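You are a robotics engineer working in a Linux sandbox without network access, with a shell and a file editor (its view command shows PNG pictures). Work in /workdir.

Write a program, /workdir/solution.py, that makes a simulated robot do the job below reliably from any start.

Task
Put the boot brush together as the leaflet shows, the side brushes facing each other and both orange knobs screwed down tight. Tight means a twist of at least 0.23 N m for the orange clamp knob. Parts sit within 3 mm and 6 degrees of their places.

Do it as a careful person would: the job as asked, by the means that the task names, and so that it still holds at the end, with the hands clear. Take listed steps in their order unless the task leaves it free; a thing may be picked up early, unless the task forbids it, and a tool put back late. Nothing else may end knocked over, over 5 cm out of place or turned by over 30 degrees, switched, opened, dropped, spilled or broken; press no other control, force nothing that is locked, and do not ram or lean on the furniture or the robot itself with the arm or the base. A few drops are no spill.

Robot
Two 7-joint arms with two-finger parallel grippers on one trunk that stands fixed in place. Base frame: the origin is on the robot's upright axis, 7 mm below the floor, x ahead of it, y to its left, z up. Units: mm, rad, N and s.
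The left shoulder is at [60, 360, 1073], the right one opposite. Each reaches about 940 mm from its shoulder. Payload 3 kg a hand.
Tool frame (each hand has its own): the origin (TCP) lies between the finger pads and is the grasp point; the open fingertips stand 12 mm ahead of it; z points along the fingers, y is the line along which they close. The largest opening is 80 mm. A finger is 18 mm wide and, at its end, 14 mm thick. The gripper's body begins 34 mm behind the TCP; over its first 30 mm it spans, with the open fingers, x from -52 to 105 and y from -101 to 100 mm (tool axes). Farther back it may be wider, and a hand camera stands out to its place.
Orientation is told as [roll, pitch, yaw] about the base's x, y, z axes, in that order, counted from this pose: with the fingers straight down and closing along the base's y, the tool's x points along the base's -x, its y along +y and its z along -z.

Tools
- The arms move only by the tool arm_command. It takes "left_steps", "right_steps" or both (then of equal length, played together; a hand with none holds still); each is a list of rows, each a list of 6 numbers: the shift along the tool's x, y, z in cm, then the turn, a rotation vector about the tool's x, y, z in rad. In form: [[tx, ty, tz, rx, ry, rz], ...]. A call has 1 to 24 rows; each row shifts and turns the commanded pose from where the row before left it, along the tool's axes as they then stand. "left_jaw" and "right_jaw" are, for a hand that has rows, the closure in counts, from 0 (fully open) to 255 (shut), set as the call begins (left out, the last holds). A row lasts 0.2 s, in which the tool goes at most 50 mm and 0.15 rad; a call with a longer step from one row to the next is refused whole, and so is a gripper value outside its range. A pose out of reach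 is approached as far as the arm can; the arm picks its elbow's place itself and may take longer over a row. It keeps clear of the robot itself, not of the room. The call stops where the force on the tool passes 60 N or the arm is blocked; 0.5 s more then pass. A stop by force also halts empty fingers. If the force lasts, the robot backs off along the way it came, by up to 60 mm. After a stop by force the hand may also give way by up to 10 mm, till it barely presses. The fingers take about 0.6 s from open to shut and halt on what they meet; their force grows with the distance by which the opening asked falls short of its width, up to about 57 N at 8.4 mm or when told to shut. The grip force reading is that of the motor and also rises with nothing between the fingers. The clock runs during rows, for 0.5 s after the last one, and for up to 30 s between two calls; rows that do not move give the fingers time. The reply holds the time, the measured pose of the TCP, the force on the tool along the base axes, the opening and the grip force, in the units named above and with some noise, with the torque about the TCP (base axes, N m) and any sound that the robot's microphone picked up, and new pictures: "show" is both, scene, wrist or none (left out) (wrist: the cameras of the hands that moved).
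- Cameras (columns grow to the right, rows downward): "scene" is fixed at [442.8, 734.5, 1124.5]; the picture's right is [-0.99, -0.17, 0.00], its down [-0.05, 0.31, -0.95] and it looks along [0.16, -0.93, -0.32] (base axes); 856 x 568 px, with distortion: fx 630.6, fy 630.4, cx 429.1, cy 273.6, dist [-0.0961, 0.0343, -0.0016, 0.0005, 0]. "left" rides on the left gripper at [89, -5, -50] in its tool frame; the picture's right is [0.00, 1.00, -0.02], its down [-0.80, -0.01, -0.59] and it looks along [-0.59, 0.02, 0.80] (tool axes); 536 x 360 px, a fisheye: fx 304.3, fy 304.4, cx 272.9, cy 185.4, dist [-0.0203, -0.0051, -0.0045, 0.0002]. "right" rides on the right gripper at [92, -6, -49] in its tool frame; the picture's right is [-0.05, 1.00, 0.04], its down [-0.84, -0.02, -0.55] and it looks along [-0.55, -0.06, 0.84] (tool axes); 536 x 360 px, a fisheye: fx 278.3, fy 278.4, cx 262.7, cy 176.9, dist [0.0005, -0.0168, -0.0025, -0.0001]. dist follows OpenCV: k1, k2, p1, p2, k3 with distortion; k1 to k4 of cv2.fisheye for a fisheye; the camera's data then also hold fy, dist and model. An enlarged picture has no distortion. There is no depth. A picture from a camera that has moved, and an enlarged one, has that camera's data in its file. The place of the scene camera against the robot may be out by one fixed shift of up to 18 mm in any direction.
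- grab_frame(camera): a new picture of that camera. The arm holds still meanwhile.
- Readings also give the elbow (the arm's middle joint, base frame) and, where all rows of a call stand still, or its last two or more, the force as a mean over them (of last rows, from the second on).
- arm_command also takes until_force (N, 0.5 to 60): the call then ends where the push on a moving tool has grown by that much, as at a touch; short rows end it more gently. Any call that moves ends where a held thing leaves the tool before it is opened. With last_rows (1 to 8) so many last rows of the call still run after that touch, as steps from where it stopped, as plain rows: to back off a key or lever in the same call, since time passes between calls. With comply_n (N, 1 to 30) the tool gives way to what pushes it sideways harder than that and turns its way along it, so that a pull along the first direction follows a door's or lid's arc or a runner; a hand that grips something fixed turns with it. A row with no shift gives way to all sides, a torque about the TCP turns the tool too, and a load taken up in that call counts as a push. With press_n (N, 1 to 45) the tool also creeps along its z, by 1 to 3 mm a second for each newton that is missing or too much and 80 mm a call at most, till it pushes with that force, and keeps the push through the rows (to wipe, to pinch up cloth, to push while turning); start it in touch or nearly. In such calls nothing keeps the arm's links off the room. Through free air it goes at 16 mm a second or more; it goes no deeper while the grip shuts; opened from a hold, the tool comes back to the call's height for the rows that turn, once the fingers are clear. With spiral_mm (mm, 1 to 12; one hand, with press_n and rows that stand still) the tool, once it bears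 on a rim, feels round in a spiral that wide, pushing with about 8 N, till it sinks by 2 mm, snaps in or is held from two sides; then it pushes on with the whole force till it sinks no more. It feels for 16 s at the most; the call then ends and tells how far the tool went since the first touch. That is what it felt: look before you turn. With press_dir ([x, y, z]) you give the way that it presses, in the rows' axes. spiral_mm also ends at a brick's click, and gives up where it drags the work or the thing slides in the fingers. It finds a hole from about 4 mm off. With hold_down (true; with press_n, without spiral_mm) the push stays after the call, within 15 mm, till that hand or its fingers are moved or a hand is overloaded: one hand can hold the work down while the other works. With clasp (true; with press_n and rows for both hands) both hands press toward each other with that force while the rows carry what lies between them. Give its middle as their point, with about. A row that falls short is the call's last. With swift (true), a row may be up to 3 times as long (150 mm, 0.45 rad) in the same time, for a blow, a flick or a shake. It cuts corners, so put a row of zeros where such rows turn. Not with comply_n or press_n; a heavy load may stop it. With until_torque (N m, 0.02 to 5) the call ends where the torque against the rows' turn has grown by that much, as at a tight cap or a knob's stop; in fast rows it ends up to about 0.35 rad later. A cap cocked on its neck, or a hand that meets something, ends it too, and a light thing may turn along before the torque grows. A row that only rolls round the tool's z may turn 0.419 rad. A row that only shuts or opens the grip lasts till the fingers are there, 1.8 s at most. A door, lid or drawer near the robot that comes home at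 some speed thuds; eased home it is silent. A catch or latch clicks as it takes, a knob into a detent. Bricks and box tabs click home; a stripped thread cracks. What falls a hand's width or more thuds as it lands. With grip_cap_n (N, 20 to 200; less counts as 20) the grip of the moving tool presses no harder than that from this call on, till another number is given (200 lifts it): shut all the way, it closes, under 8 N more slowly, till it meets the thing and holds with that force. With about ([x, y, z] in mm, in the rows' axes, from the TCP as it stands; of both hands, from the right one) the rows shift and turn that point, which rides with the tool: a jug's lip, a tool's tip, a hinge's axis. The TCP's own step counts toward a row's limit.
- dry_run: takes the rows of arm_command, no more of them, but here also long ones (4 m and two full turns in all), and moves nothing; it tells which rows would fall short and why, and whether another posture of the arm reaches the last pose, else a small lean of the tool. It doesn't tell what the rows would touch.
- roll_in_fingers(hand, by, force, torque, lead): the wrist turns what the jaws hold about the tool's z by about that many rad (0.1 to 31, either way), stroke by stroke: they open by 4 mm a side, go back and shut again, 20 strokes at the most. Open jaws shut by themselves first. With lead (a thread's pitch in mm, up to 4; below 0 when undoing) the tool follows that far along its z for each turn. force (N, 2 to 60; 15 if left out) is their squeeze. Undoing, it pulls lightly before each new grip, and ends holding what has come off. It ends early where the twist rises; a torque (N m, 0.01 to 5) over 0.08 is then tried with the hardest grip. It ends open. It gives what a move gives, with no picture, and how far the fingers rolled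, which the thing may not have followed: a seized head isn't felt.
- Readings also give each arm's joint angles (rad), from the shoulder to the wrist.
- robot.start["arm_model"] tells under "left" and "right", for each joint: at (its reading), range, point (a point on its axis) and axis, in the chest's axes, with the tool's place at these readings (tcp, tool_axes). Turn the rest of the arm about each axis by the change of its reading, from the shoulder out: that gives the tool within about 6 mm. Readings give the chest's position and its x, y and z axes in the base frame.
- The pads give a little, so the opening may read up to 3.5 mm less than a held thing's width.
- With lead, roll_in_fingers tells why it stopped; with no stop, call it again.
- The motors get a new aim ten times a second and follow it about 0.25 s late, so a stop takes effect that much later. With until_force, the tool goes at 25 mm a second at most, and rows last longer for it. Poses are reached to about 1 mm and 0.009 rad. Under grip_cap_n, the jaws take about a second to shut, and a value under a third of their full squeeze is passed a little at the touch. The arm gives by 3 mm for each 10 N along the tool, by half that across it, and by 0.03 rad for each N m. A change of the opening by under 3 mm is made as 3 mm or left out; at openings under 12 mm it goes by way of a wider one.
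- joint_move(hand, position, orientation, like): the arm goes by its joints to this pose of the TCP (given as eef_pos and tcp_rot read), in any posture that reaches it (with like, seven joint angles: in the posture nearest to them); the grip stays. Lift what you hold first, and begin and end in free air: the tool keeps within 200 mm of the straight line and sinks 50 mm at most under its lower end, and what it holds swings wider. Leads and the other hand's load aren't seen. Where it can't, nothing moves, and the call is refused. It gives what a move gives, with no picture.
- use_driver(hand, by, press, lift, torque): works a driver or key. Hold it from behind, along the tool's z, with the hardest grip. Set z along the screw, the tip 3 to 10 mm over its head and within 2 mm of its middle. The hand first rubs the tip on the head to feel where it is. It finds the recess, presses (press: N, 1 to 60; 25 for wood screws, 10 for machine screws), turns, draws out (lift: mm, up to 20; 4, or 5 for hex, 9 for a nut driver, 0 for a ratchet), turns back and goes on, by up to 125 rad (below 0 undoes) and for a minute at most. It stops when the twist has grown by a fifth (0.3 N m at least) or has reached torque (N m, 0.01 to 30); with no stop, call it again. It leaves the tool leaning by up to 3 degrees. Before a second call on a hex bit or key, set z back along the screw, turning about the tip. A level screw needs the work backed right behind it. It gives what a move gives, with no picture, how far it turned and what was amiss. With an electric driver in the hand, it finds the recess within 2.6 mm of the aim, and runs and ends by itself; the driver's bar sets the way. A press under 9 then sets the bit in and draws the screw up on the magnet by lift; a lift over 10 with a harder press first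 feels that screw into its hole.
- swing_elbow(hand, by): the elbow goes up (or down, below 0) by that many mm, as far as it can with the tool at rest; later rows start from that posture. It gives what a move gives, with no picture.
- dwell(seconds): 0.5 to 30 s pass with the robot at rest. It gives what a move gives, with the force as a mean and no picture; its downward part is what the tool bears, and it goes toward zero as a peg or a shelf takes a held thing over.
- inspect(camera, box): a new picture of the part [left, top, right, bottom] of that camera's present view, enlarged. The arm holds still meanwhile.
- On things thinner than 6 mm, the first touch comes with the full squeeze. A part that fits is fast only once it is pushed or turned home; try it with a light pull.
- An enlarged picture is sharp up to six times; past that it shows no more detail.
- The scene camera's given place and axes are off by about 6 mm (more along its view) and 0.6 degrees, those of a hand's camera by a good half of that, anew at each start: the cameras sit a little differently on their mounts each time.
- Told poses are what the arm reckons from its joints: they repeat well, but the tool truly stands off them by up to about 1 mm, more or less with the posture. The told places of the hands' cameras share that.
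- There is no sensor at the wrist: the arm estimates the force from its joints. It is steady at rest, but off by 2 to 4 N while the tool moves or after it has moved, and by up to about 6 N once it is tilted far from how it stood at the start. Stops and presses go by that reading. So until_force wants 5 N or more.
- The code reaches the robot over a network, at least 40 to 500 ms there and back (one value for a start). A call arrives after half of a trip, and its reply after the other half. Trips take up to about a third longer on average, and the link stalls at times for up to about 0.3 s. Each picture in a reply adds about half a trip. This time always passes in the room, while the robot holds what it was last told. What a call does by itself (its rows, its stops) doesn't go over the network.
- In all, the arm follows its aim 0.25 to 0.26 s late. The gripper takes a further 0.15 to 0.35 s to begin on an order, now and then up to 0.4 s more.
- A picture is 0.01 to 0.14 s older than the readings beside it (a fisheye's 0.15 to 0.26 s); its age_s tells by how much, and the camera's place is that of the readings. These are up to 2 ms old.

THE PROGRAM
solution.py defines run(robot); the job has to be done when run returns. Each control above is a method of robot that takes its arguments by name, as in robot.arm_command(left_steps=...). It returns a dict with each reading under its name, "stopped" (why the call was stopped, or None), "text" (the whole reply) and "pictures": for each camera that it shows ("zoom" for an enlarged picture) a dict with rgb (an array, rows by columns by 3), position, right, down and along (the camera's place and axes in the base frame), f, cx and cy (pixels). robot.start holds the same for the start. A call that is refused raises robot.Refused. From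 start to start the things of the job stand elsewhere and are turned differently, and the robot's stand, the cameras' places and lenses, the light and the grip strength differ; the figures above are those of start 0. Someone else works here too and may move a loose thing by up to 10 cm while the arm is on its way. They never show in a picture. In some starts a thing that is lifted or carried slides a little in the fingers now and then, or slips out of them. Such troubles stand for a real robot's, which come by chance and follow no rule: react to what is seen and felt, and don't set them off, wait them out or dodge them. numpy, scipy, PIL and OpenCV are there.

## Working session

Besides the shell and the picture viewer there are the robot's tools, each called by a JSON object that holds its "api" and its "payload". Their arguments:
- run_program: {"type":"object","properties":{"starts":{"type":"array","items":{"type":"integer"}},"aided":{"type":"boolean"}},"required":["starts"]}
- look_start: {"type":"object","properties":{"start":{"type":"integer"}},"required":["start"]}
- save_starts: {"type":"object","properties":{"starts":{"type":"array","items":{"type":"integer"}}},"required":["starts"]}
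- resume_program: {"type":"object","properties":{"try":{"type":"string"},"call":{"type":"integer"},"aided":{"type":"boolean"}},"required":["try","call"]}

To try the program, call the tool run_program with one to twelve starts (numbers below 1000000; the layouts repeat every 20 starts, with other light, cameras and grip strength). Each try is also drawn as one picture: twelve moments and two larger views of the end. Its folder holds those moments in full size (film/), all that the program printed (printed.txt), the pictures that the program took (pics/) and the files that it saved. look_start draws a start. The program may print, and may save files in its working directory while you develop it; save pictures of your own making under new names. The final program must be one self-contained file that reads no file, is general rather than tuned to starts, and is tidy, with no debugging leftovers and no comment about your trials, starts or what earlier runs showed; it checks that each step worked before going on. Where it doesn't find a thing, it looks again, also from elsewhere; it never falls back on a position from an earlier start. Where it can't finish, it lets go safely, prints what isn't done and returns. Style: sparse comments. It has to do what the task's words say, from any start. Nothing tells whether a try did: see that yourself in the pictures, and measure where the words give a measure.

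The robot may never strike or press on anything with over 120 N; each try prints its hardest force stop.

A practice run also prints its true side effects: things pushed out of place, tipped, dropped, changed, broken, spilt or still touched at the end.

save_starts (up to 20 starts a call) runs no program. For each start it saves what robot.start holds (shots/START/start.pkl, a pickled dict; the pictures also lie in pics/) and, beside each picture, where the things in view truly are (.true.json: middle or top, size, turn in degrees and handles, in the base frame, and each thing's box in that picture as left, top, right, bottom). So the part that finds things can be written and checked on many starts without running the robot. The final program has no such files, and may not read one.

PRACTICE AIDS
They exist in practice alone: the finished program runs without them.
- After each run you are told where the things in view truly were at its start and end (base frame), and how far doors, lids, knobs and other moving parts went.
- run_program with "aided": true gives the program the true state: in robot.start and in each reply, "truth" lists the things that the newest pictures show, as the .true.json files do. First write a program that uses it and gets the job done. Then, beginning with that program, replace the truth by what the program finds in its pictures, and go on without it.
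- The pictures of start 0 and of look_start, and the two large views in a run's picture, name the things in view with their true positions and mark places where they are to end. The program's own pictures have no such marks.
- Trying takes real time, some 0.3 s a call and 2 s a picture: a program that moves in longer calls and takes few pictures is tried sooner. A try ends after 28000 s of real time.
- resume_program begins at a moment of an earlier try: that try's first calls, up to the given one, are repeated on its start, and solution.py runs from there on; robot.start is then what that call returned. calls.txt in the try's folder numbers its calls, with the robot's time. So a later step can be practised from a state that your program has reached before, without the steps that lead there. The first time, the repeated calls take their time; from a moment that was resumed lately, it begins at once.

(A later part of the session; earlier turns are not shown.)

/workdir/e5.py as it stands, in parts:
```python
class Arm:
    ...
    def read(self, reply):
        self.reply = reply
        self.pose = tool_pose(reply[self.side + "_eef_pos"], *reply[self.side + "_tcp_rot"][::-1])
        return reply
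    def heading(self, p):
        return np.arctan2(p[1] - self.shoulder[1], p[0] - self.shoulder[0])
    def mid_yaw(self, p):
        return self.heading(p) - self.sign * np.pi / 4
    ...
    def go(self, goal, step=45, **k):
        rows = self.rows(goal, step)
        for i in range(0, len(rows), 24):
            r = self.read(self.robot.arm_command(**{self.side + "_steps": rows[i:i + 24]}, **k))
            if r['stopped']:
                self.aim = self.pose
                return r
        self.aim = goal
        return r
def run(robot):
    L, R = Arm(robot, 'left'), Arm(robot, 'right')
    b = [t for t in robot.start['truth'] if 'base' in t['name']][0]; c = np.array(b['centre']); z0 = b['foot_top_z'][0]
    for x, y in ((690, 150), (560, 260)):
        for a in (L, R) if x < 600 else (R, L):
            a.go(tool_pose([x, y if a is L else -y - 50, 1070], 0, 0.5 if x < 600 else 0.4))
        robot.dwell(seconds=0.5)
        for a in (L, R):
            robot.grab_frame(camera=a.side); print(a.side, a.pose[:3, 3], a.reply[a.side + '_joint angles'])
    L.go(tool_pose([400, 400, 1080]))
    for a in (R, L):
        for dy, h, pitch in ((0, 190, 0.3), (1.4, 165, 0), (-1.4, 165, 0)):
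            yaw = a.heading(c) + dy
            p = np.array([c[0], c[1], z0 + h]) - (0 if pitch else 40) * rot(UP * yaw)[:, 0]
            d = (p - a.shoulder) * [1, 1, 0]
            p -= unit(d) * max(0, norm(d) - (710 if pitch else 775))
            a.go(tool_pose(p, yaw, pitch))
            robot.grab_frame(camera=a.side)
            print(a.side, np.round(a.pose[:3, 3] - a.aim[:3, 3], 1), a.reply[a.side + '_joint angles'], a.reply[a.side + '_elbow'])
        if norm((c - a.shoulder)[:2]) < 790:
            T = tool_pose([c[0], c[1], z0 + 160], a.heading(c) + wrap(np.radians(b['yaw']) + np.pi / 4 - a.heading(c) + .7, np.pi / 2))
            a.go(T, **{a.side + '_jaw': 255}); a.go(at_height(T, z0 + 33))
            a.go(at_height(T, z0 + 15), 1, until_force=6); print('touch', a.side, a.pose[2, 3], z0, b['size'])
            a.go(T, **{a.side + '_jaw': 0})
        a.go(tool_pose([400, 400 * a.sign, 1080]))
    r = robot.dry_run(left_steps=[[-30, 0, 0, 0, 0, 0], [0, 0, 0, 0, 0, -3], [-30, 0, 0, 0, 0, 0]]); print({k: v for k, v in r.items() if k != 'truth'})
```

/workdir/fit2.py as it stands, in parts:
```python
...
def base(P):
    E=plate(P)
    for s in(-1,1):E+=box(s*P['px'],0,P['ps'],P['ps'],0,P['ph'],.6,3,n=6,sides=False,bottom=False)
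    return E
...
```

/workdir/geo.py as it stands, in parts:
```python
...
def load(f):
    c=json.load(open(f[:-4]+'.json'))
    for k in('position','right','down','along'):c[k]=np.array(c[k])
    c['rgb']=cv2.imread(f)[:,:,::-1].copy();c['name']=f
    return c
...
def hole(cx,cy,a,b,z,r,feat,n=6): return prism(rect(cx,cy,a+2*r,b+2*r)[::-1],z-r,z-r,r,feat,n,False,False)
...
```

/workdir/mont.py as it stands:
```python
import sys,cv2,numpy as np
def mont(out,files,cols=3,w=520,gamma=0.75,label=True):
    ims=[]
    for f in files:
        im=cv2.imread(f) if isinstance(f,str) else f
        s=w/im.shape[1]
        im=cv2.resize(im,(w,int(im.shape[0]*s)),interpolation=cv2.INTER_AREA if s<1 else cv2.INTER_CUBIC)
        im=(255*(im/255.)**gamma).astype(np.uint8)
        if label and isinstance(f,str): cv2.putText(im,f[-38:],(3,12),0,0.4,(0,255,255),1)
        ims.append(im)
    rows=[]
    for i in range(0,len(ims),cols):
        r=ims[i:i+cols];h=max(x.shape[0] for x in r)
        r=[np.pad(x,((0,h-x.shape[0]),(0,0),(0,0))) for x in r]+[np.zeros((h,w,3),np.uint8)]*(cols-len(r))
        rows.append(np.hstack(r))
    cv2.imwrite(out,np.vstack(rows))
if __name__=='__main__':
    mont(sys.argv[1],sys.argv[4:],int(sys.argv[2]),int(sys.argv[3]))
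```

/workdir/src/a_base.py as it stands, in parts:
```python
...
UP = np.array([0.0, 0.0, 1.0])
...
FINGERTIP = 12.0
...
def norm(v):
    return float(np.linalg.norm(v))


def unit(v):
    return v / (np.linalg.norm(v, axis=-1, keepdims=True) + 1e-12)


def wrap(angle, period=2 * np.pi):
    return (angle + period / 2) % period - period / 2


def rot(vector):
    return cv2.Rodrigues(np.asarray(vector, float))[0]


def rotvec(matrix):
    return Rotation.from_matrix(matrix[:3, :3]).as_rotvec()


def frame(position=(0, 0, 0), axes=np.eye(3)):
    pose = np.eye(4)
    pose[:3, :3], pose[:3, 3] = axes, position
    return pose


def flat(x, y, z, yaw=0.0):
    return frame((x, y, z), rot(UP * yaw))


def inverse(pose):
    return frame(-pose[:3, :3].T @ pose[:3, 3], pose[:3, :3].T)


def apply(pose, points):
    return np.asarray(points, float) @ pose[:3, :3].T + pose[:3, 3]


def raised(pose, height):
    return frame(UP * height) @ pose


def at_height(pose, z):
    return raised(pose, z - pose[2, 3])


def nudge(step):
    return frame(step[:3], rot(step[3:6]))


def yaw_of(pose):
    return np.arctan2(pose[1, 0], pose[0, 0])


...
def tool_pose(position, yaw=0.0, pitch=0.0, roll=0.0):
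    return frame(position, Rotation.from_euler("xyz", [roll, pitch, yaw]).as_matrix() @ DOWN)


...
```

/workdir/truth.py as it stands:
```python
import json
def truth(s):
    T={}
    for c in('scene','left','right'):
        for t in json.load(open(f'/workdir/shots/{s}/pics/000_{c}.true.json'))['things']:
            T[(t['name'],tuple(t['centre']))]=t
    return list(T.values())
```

View /workdir/tmp/a.png

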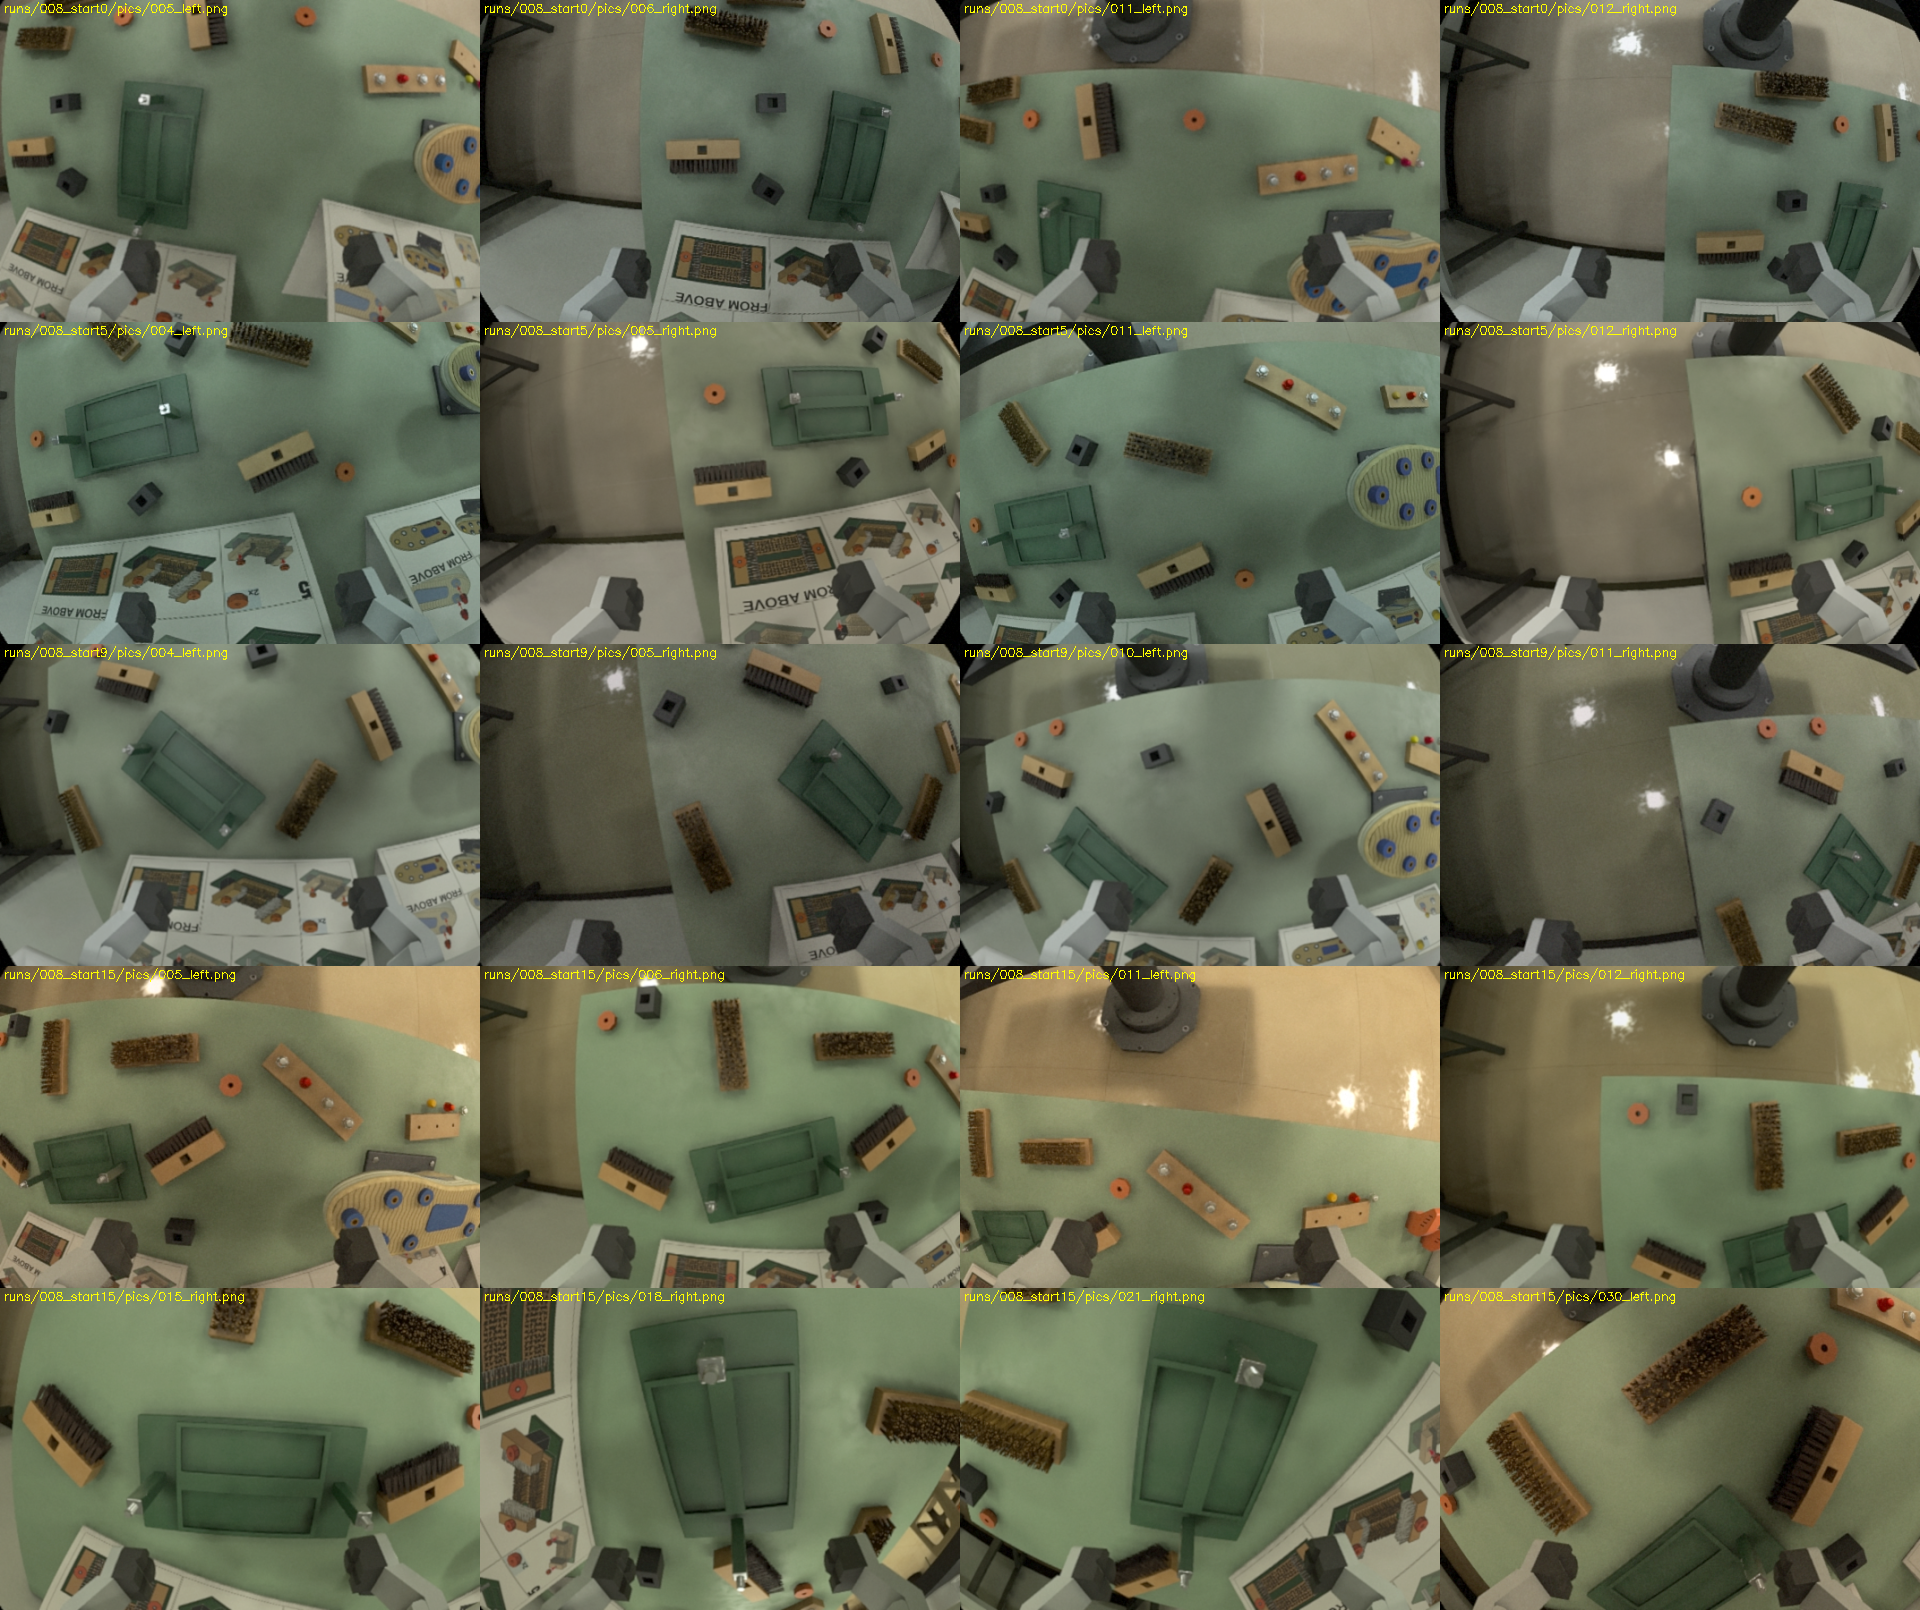

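```bash
cd /workdir; cat > src/b_shapes.py <<'E'
# ---------------------------------------------------------------- shapes

class Solid:
    """An upright prism with rounded edges; a hollow one is a hole."""

    def __init__(self, material, size, foot=0.0, centre=(0, 0), bevel=0.0, corners=4, hollow=False):
        self.material, self.bevel, self.hollow = material, bevel, hollow
        half = np.array(size[:2]) / 2
        self.low, self.high = np.r_[centre - half, foot], np.r_[centre + half, foot + size[2]]
        half = half + (bevel if hollow else -bevel)
        if corners == 4:
            ring = np.array([[1, 1], [-1, 1], [-1, -1], [1, -1]]) * half
        else:
            angles = np.arange(corners) * 2 * np.pi / corners
            ring = np.c_[np.cos(angles), np.sin(angles)] * half
        ring = np.c_[(ring[::-1] if hollow else ring) + centre, np.zeros(corners)]
        bottom, top = ring + UP * (foot + bevel), ring + UP * (self.high[2] - bevel)
        normals = unit(np.cross(ring - np.roll(ring, 1, axis=0), UP))
        lines = []
        for i in range(corners):
            lines.append((top[i - 1], top[i], normals[i], UP))
            if not hollow:
                lines.append((bottom[i - 1], bottom[i], normals[i], -UP))
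                lines.append((bottom[i - 1], top[i - 1], normals[i], normals[i - 1]))
        # One row a sample: point, direction and the normals of the two faces that meet there.
        self.edges = np.array([(a + (b - a) * t, unit(b - a), m, n) for a, b, m, n in lines
                               for t in np.linspace(0, 1, int(norm(b - a) ** 0.65) + 2)[1:-1]])


def grid(low, high, spacing):
    axes = [np.linspace(a, b, int(np.ceil((b - a) / spacing)) + 1) for a, b in zip(low, high)]
    return np.stack(np.meshgrid(*axes, indexing="ij"), -1).reshape(-1, len(axes))


def shell(low, high, spacing):
    points = grid(low, high, spacing)
    return points[(np.isclose(points, low) | np.isclose(points, high)).any(1)]


# Proportions of the kit in mm; its true scale is measured at the base.
PLATE, RIM, SHOULDER, STUD = 10.0, 15.0, 84.5, 99.0
POST_X, POCKET_Y = 95.0, 33.7
SHAPES = {
    "base": [Solid("green", (240, 132, PLATE), bevel=1.5),
             Solid("rim", (152, 123, RIM - PLATE), PLATE, bevel=1),
             Solid("steel", (13, 13, STUD - PLATE), PLATE, (POST_X, 0)),
             Solid("steel", (13, 13, STUD - PLATE), PLATE, (-POST_X, 0))],
    "tread brush": [Solid("wood", (140, 44, 18), bevel=1.5), Solid("straw", (132, 38, 22), 18)],
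    "riser": [Solid("black", (30, 44, 43), bevel=1)],
    "side brush": [Solid("wood", (30, 120, 32), bevel=1.5), Solid("bristle", (26, 114, 28), 2, (28, 0)),
                   Solid("hole", (14.8, 14.8, 32), bevel=1, hollow=True)],
    "knob": [Solid("orange", (34, 34, 12), 5, corners=8), Solid("collar", (23, 23, 5), corners=12),
             Solid("hole", (8.8, 8.8, 17), corners=12, hollow=True)],
}


class Part:
    def __init__(self, kind, pose, scale):
        self.kind, self.pose, self.scale = kind, pose, scale
        self.solids = [s for s in SHAPES[kind] if not s.hollow]
        self.low = np.min([s.low for s in self.solids], axis=0) * scale
        self.high = np.max([s.high for s in self.solids], axis=0) * scale

    def at(self, pose):
        return Part(self.kind, pose, self.scale)

    @property
    def centre(self):
        return apply(self.pose, (self.low + self.high) / 2)

    def boxes(self):
        return [(self.pose, s.low * self.scale, s.high * self.scale) for s in self.solids]


def hand_boxes(pose, width):
    """Fingertips, finger roots, body, camera and the housing opposite the camera."""
    w = width / 2
    limits = [((-9, w, -9), (9, w + 15, FINGERTIP)), ((-9, -w - 15, -9), (9, -w, FINGERTIP)),
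              ((-10, w + 6, -19), (10, w + 21, -9)), ((-10, -w - 21, -19), (10, -w - 6, -9)),
              ((-11, w + 10, -35), (11, w + 27, -19)), ((-11, -w - 27, -35), (11, -w - 10, -19)),
              ((-24, -102, -60), (24, 102, -34)), ((-32, -103, -110), (32, 103, -60)),
              ((72, -22, -95), (116, 18, -50)), ((-55, -25, -95), (-24, 25, -48))]
    return [(pose, np.array(low, float), np.array(high, float)) for low, high in limits]


def screened(eye, points, boxes, margin):
    """Which points lie behind one of the boxes, as seen from the eye."""
    hidden = np.zeros(len(points), bool)
    for pose, low, high in boxes:
        back = inverse(pose)
        origin = apply(back, eye)
        rays = apply(back, points) - origin + 1e-9
        a, b = (low - margin - origin) / rays, (high + margin - origin) / rays
        enter, leave = np.minimum(a, b).max(1), np.maximum(a, b).min(1)
        hidden |= (enter < leave) & (enter < 1) & (enter > 0)
    return hidden


def box_distance(points, boxes):
    nearest = np.full(len(points), np.inf)
    for pose, low, high in boxes:
        local = apply(inverse(pose), points)
        beyond = np.maximum(low - local, local - high)
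        distance = np.linalg.norm(np.maximum(beyond, 0), axis=1) + np.minimum(beyond.max(1), 0)
        nearest = np.minimum(nearest, distance)
    return nearest


E
cat > src/c_vision.py <<'E'
# ---------------------------------------------------------------- measuring by edges

# The mix of red, green and blue that falls from a material to its surroundings.
EDGE_CONTRAST = {"green": (-0.5, -0.3, -0.2), "black": (-0.25, -0.55, -0.2), "hole": (0.4, 0.4, 0.2),
                 "wood": (1.0, -0.6, -0.4), "orange": (0.8, -0.9, 0.0)}


class View:
    """One picture of a hand's camera."""

    def __init__(self, picture, arm):
        self.lens, self.arm, self.width = picture, arm, arm.width
        self.rgb = np.asarray(picture["rgb"], np.float32)
        self.smooth = cv2.GaussianBlur(self.rgb, (0, 0), 0.6)
        u, _, v = np.linalg.svd(np.array([picture[k] for k in ("right", "down", "along")]).T)
        self.told = frame(picture["position"], u @ v)
        self.materials = None

    @property
    def camera(self):
        return self.told @ self.arm.camera_error

    @property
    def tool(self):
        return self.told @ inverse(self.arm.mount)

    def pixels(self, points):
        """Fisheye projection of points in the camera's frame."""
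        lens = self.lens
        radius = np.hypot(points[..., 0], points[..., 1]) + 1e-9
        angle = np.minimum(np.arctan2(radius, points[..., 2]), 1.4)
        gain = angle * np.polyval([*lens["dist"][::-1], 1], angle ** 2) / radius
        return points[..., :2] * gain[..., None] * [lens["f"], lens["fy"]] + [lens["cx"], lens["cy"]]

    def project(self, points):
        return self.pixels(apply(inverse(self.camera), points))

    def shows(self, points, boxes=()):
        pixels = self.project(points)
        size = np.array(self.rgb.shape[1::-1])
        inside = ((pixels > 3) & (pixels < size - 4)).all(1)
        inside &= np.linalg.norm(pixels - size / 2, axis=1) < self.lens["f"]
        fingers = hand_boxes(self.tool, self.width)[:7]
        inside[inside] = ~screened(self.camera[:3, 3], points[inside], [*fingers, *boxes], 1.5)
        return inside


def sample(image, pixels):
    pixels = np.asarray(pixels, np.float32)
    return cv2.remap(image, pixels[..., 0], pixels[..., 1], cv2.INTER_LINEAR, borderMode=cv2.BORDER_REPLICATE)


class Outline:
    """A part's expected outline in a view, with the edge strength across it at each sample."""

    def __init__(self, part, view, reach, others):
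        self.view = view
        eye = apply(inverse(part.pose), view.camera[:3, 3]) / part.scale
        found = []
        for solid in SHAPES[part.kind]:
            if solid.material not in EDGE_CONTRAST:
                continue
            point, along, first, second = solid.edges.transpose(1, 0, 2)
            sight = unit(eye - point)
            outward = unit(np.cross(along, sight))
            outward *= np.sign((outward * (first + second)).sum(1))[:, None]
            point = point + outward * solid.bevel
            own = [(np.eye(4), s.low, s.high) for s in part.solids if s.material in ("steel", "straw")]
            keep = ((sight * first).sum(1) * (sight * second).sum(1) < 0) & ~screened(eye, point, own, 2.5)
            own = [(np.eye(4), s.low, s.high) for s in part.solids if s.material == "bristle"]
            keep &= ~screened(eye, point, own, 0.5)
            contrast = np.tile(EDGE_CONTRAST[solid.material], (len(point), 1))
            found.append(np.stack([point, along, outward, contrast], 1)[keep])
        found = np.concatenate(found)
        self.total = len(found)
        found = found[view.shows(apply(part.pose, found[:, 0] * part.scale), others)]
        self.points, along, outward, contrast = found.transpose(1, 0, 2)
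        if not len(found):
            return
        self.pixels, ahead, outside = (view.project(apply(part.pose, self.points * part.scale + 0.1 * d))
                                       for d in (0, along, outward))
        tangent = unit(ahead - self.pixels)
        normal = tangent[:, ::-1] * [1, -1]
        gain = ((outside - self.pixels) * normal).sum(1) * 10
        self.normal = normal * np.sign(gain)[:, None]
        span = np.ceil(reach * np.median(np.abs(gain))) + 3
        self.offsets = np.arange(-span, span + 0.1, 0.5)
        line = self.pixels[:, None] + self.offsets[:, None] * self.normal[:, None]
        colours = np.mean([sample(view.smooth, line + k * tangent[:, None]) for k in (-2, -1, 0, 1, 2)], axis=0)
        level = ndimage.uniform_filter1d(colours.mean(2), 17, axis=1) + 25
        slope = -2 * ndimage.gaussian_filter1d((colours * contrast[:, None]).sum(2), 1.2, axis=1, order=1)
        self.strength = slope / level
        self.slope = slope

    def displacement(self, pose, scale, camera):
        pixels = self.view.pixels(apply(inverse(camera) @ pose, self.points * scale))
        return ((pixels - self.pixels) * self.normal).sum(1)

    def votes(self, displacements, blur):
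        merit = np.tanh(np.maximum(self.strength, 0) / 0.06)
        merit = ndimage.gaussian_filter1d(merit * (self.slope >= ndimage.maximum_filter1d(self.slope, 5, axis=1)),
                                          2 * blur, axis=1, mode="constant")
        index = np.clip(np.rint((displacements - self.offsets[0]) * 2), 0, len(self.offsets) - 1).astype(int)
        return merit[np.arange(len(merit)), index].sum(-1)

    def lock(self):
        """Takes the strongest edge near each sample as its counterpart."""
        index = np.clip((self.slope * np.exp(-(self.offsets / 3) ** 2 / 2)).argmax(1), 2, len(self.offsets) - 3)
        rows = np.arange(len(index))
        index += np.argmax([self.slope[rows, index + k] for k in (-1, 0, 1)], axis=0) - 1
        a, b, c = (self.slope[rows, index + k] for k in (-1, 0, 1))
        self.seen = self.offsets[index] + np.clip(0.25 * (a - c) / np.minimum(a - 2 * b + c, -1e-9), -0.5, 0.5)
        self.weight = np.clip((self.strength[rows, index] - 0.012) / 0.025, 0, 1) * (b >= np.maximum(a, c))

    def misfit(self, pose, scale, camera):
        return (self.displacement(pose, scale, camera) - self.seen) * self.weight

    def agreement(self, pose, scale, camera):
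        return (np.abs(self.displacement(pose, scale, camera) - self.seen) < 1.2) & (self.weight > 0.3)


def robust(misfit):
    return np.sign(misfit) * np.sqrt(np.log1p((misfit / 0.5) ** 2))


class Fit:
    """Aligns a part with its edges in the views.

    spread gives how far it may shift along and turn about the given axes.
    """

    def __init__(self, part, views, spread, others=(), axes=np.eye(3)):
        self.part, self.views, self.others, self.axes = part, views, others, axes
        self.basis = np.diag(spread)[np.nonzero(spread)]
        self.support, self.coverage, self.count, self.outlines = 0.0, 0.0, 0, []
        radius = norm(part.high - part.low) / 2
        reach = max(spread[:3]) + max(spread[3:]) * radius
        for share in (1.0, 0.3):
            if self.trace(reach * share):
                self.search(share)
        for _ in range(2):
            if not self.trace(0.5):
                return
            self.polish()
        agree = np.concatenate([o.agreement(self.part.pose, part.scale, o.view.camera) for o in self.outlines])
        self.support, self.count = agree.mean(), int(agree.sum())
        self.coverage = max(len(o.points) / o.total for o in self.outlines)

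    def moved(self, x):
        pivot = frame(self.part.centre, self.axes)
        return pivot @ nudge(x @ self.basis) @ inverse(pivot) @ self.part.pose

    def trace(self, reach):
        outlines = [Outline(self.part, view, reach, self.others) for view in self.views]
        self.outlines = [o for o in outlines if len(o.points) > 5]
        return self.outlines

    def search(self, share):
        size = len(self.basis)
        rates = [np.array([o.displacement(self.moved(x * 0.01), self.part.scale, o.view.camera) * 100
                           for x in np.eye(size)]) for o in self.outlines]
        random, best = np.random.default_rng(0), np.zeros((1, size))
        for width, blur in ((1.0, 2.0), (0.3, 1.2), (0.1, 0.8)):
            trials = np.repeat(best, 2400 // len(best), axis=0)
            trials = np.r_[best, trials + random.uniform(-1, 1, trials.shape) * width * share]
            votes = sum(o.votes(trials @ rate, blur) for o, rate in zip(self.outlines, rates))
            best = trials[np.argsort(-votes * (1 - 0.03 * (trials ** 2).sum(1)))[:20]]
        self.part = self.part.at(self.moved(best[0]))

    def polish(self):
        def residuals(x):
            pose = self.moved(x)
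            return np.concatenate([robust(o.misfit(pose, self.part.scale, o.view.camera))
                                   for o in self.outlines] + [2 * x])

        for outline in self.outlines:
            outline.lock()
        self.part = self.part.at(self.moved(least_squares(residuals, np.zeros(len(self.basis)), max_nfev=12).x))


def calibrate(base, outlines, arms):
    """Solves for the base's place and scale together with the errors of the cameras' mounts."""
    spread = np.r_[20, 20, 20, 0.1, 0.05, np.tile([3, 3, 4, 0.006, 0.006, 0.006], len(arms))]

    def unpack(x):
        x = x * spread
        errors = {arm: nudge(x[5 + 6 * i:]) for i, arm in enumerate(arms)}
        return base.pose @ flat(*x[:4]), base.scale + x[4], errors

    def residuals(x, loss):
        pose, scale, errors = unpack(x)
        return np.concatenate([loss(o.misfit(pose, scale, o.view.told @ errors[o.view.arm]))
                               for o in outlines] + [x])

    x = np.zeros(len(spread))
    for loss in (np.positive, robust):
        x = least_squares(residuals, x, args=(loss,), max_nfev=25).x
    pose, scale, errors = unpack(x)
    worst = max(np.median(np.abs(o.misfit(pose, scale, o.view.told @ errors[o.view.arm])[o.weight > 0.3]))
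                for o in outlines)
    return Part("base", pose, scale), errors, worst


E
cat > off.py <<'E'
import glob,json,re,os,time
for f in sorted(glob.glob('/workdir/src/[a-z]_*.py')): exec(compile(open(f).read(),f,'exec'))
from mont import mont
from truth import truth
class FakeArm:
    def __init__(s,side): s.side=side;s.width=80;s.camera_error=np.eye(4);s.mount=None
def loadpic(f):
    c=json.load(open(f[:-4]+'.json'));c['rgb']=cv2.imread(f)[:,:,::-1].copy();return c
def load_run(d):
    import pickle
    n=int(re.search(r'start(\d+)',d).group(1))
    st=pickle.load(open(f'/workdir/shots/{n}/start.pkl','rb'))
    arms={k:FakeArm(k) for k in('left','right')};V=[]
    for f in sorted(glob.glob(d+'/pics/*t.png')):
        a=arms[f[:-4].split('_')[-1]];v=View(loadpic(f),a);v.name=f
        if a.mount is None:a.mount=inverse(tool_pose(st[a.side+'_eef_pos'],*st[a.side+'_tcp_rot'][::-1]))@v.told
        V.append(v)
    return n,arms,V
KN={'boot brush base':'base','flat tread brush':'tread brush','black riser':'riser','dark side brush':'side brush','orange clamp knob':'knob'}
def true_parts(n):
    T=truth(n%20);s=[t for t in T if t['name']=='boot brush base'][0]['size'][0]/240;o=[]
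    for t in T:
        if t['name'] in KN:
            k=KN[t['name']];p=flat(*t['centre'][:2],t['foot_top_z'][0],np.radians(t['yaw']))
            if k=='side brush':p=p@flat(-13*s,0,0)
            o.append(Part(k,p,s))
    return o
def draw(view,parts,others=(),z=2):
    im=cv2.resize(view.rgb.astype(np.uint8)[:,:,::-1],None,fx=z,fy=z,interpolation=cv2.INTER_CUBIC)
    for p in parts:
        o=Outline(p,view,.5,others)
        if not len(o.points):continue
        o.lock();ag=o.agreement(p.pose,p.scale,view.camera)
        for u,a in zip(o.pixels,ag):cv2.circle(im,tuple(np.rint((u+.5)*z-.5).astype(int)),z-0,(0,255,255) if a else (0,0,255),-1)
    return im
E
cat > t1.py <<'E'
from off import *
import sys
for d in sorted(glob.glob('runs/%s_*'%sys.argv[1])):
    n,arms,V=load_run(d);b=true_parts(n)[0];t0=time.time()
    b0=Part('base',b.pose@flat(4,-3,-4,.03),.96)
    F=[Fit(b0,[v],[10,10,16,.015,.015,.07]) for v in V[6:12]]
    print(n,[(round(f.support,2),f.count) for f in F],round(time.time()-t0,1))
    for A in ([arms['right']],[arms['left']],list(arms.values())):
        O=[o for f in F for o in f.outlines if o.view.arm in A and f.support>.5]
        r,E,w=calibrate(b0,O,A)
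        print('   ',np.round(r.pose[:3,3]-b.pose[:3,3],2),round(np.degrees(yaw_of(r.pose)),2),round(r.scale*240,1),round(b.scale*240),[np.round(np.r_[e[:3,3],rotvec(e)*1000],1).tolist() for e in E.values()] if len(A)==1 else '',round(w,2))
E
sed -i 's/^from truth import truth/from truth import truth\nnp.set_printoptions(suppress=True,linewidth=200,legacy="1.25")/' off.py; python3 t1.py 008
```

```text
0 [(1.0, 115), (0.98, 106), (1.0, 110), (0.99, 109), (0.91, 96), (1.0, 102)] 0.2
    [ 0.3   0.55 -3.54] -10.62 236.8 228 [[4.5, -2.2, -4.1, -4.1, -4.2, 16.4]] 0.2
    [-0.04 -0.36  5.66] -8.79 222.8 228 [[-2.0, 1.7, -2.5, -7.5, 7.6, -9.7]] 0.16
    [-0.51  0.23 -1.51] -9.75 231.8 228  0.82
15 [(1.0, 101), (0.93, 108), (0.99, 115), (0.86, 59), (0.89, 92), (0.84, 97)] 0.2
    [ -1.43   1.01 -18.7 ] 100.32 259.0 237 [[-1.0, -6.8, -2.5, -3.0, 6.6, -1.0]] 0.25
    [ 2.8  -0.61  0.06] 99.53 241.3 237 [[4.5, 1.7, -1.6, 0.7, 1.4, 5.1]] 0.17
    [-1.25  1.   -1.13] 99.14 230.1 237  2.23
5 [(1.0, 101), (0.97, 112), (1.0, 110), (1.0, 102), (0.98, 106), (0.84, 92)] 0.2
    [-0.1   1.72  1.87] -86.23 227.1 224 [[-1.3, 2.3, -1.7, 1.5, -0.5, 5.0]] 0.21
    [1.11 1.55 4.4 ] -86.29 219.3 224 [[1.8, 3.1, 1.4, -9.3, 3.7, 3.5]] 0.18
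    [0.47 1.66 3.3 ] -86.39 221.3 224  0.55
9 [(1.0, 110), (0.93, 97), (0.89, 90), (0.96, 100), (1.0, 116), (0.92, 98)] 0.2
    [-0.4  -0.56 -1.04] -131.16 231.1 230 [[-2.5, 0.3, 6.8, 0.5, 10.7, -21.4]] 0.44
    [ 0.51 -0.16 -4.42] -131.87 234.4 230 [[-1.7, -5.1, 0.2, 3.0, 4.0, -5.6]] 0.58
    [-0.29 -0.73 -2.2 ] -131.36 233.9 230  0.56
```

```bash
cd /workdir; sed -i 's/for v in V\[6:12\]/for v in V[0:9]/; s/for A in (.*/for A in ([arms["right"]],):/' t1.py; python3 t1.py 008
python3 - <<'E'
import re
s=open('/workdir/e5.py').read()
s=s[:s.index('def run(robot)')]
s=s.replace("rows = self.rows(goal, step)","rows = self.rows(goal, step)+[[0.0]*6]*(step>5)")
s+='''
def run(robot):
    L, R = Arm(robot, 'left'), Arm(robot, 'right')
    b = [t for t in robot.start['truth'] if 'base' in t['name']][0]; c = np.array(b['centre']); z0 = b['foot_top_z'][0]
    def look(a,p,yaw=0,pitch=0):
        a.go(tool_pose(p,yaw,pitch)); robot.grab_frame(camera=a.side)
    look(R,[590,-220,1070],0,.45);look(L,[700,130,1070],0,.3);look(L,[590,250,1070],0,.45);look(R,[710,-130,1070],0,.3)
    L.go(tool_pose([400, 400, 1080]))
    out=[]
    for a in (R, L):
        for dy, h, pitch, back in ((0, 190, 0.55,-60), (-1.5*a.sign, 150, 0,40), (-2.9*a.sign,190,0,40),(1.5*a.sign, 150, 0,40),(0,130,0,20)):
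            yaw = a.heading(c) + dy
            p = np.array([c[0], c[1], z0 + h]) - back * rot(UP * yaw)[:, 0]
            d = (p - a.shoulder) * [1, 1, 0]
            p -= unit(d) * max(0, norm(d) - (670 if pitch else 775))
            look(a,p,yaw,pitch)
        a.go(raised(a.aim,60))
        things=[np.array(t['centre']) for t in robot.grab_frame(camera='scene')['truth']+robot.start['truth']]
        G=np.array([[x,y*a.sign,z0] for x in range(520,660,20) for y in range(-40,230,20)])
        P=max(G,key=lambda g:min([norm(g-t) for t in things]+[norm(g-c)-90]))
        if norm(P-c)>150:
            d=P-c;yaw=a.mid_yaw(P)+wrap(np.arctan2(d[1],d[0])+np.pi-a.mid_yaw(P))
            yaw=np.clip(yaw,a.mid_yaw(P)-2.5,a.mid_yaw(P)+2.5)
            T=tool_pose(P+UP*160,yaw);a.go(T, **{a.side + '_jaw': 255}); a.go(at_height(T, z0 + 80));a.go(at_height(T, z0 + 18),5,until_force=8)
            a.go(at_height(T, z0 + 5), 1, until_force=6); out.append(round(a.pose[2, 3]-12-z0,1))
            a.go(T, **{a.side + '_jaw': 0})
        else: out.append(None)
        a.go(tool_pose([400, 400 * a.sign, 1080]))
    print(*out)
'''
open('/workdir/e6.py','w').write(s)
E
cat src/a_base.py e6.py > solution.py
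```

```text
0 [(1.0, 114), (0.96, 86), (1.0, 114), (0.85, 92), (0.98, 60), (0.99, 68), (1.0, 115), (0.98, 106), (1.0, 110)] 0.3
    [0.18 0.62 1.35] -9.76 228.4 228 [[2.7, -0.2, 1.3, -6.4, 4.4, 4.1]] 0.32
15 [(1.0, 110), (1.0, 89), (1.0, 115), (1.0, 104), (0.96, 75), (0.7, 42), (1.0, 101), (0.93, 108), (0.99, 115)] 0.2
    [-1.19  0.94 -2.16] 100.14 236.6 237 [[-0.2, -0.9, 7.4, -11.2, 5.3, 1.2]] 0.64
5 [(1.0, 115), (1.0, 110), (1.0, 115), (1.0, 116), (0.99, 115), (1.0, 115), (1.0, 101), (0.97, 112), (1.0, 110)] 0.3
    [-0.12  1.69  2.23] -85.83 223.9 224 [[-1.9, 3.1, 1.7, 3.4, 2.5, -1.4]] 0.27
9 [(0.88, 96), (1.0, 116), (1.0, 113), (1.0, 115), (0.93, 85), (0.94, 89), (1.0, 110), (0.93, 97), (0.89, 90)] 0.2
    [-0.69 -1.13 -0.32] -132.72 229.5 230 [[0.1, -0.5, 7.8, -3.3, 2.6, 4.9]] 1.24
```

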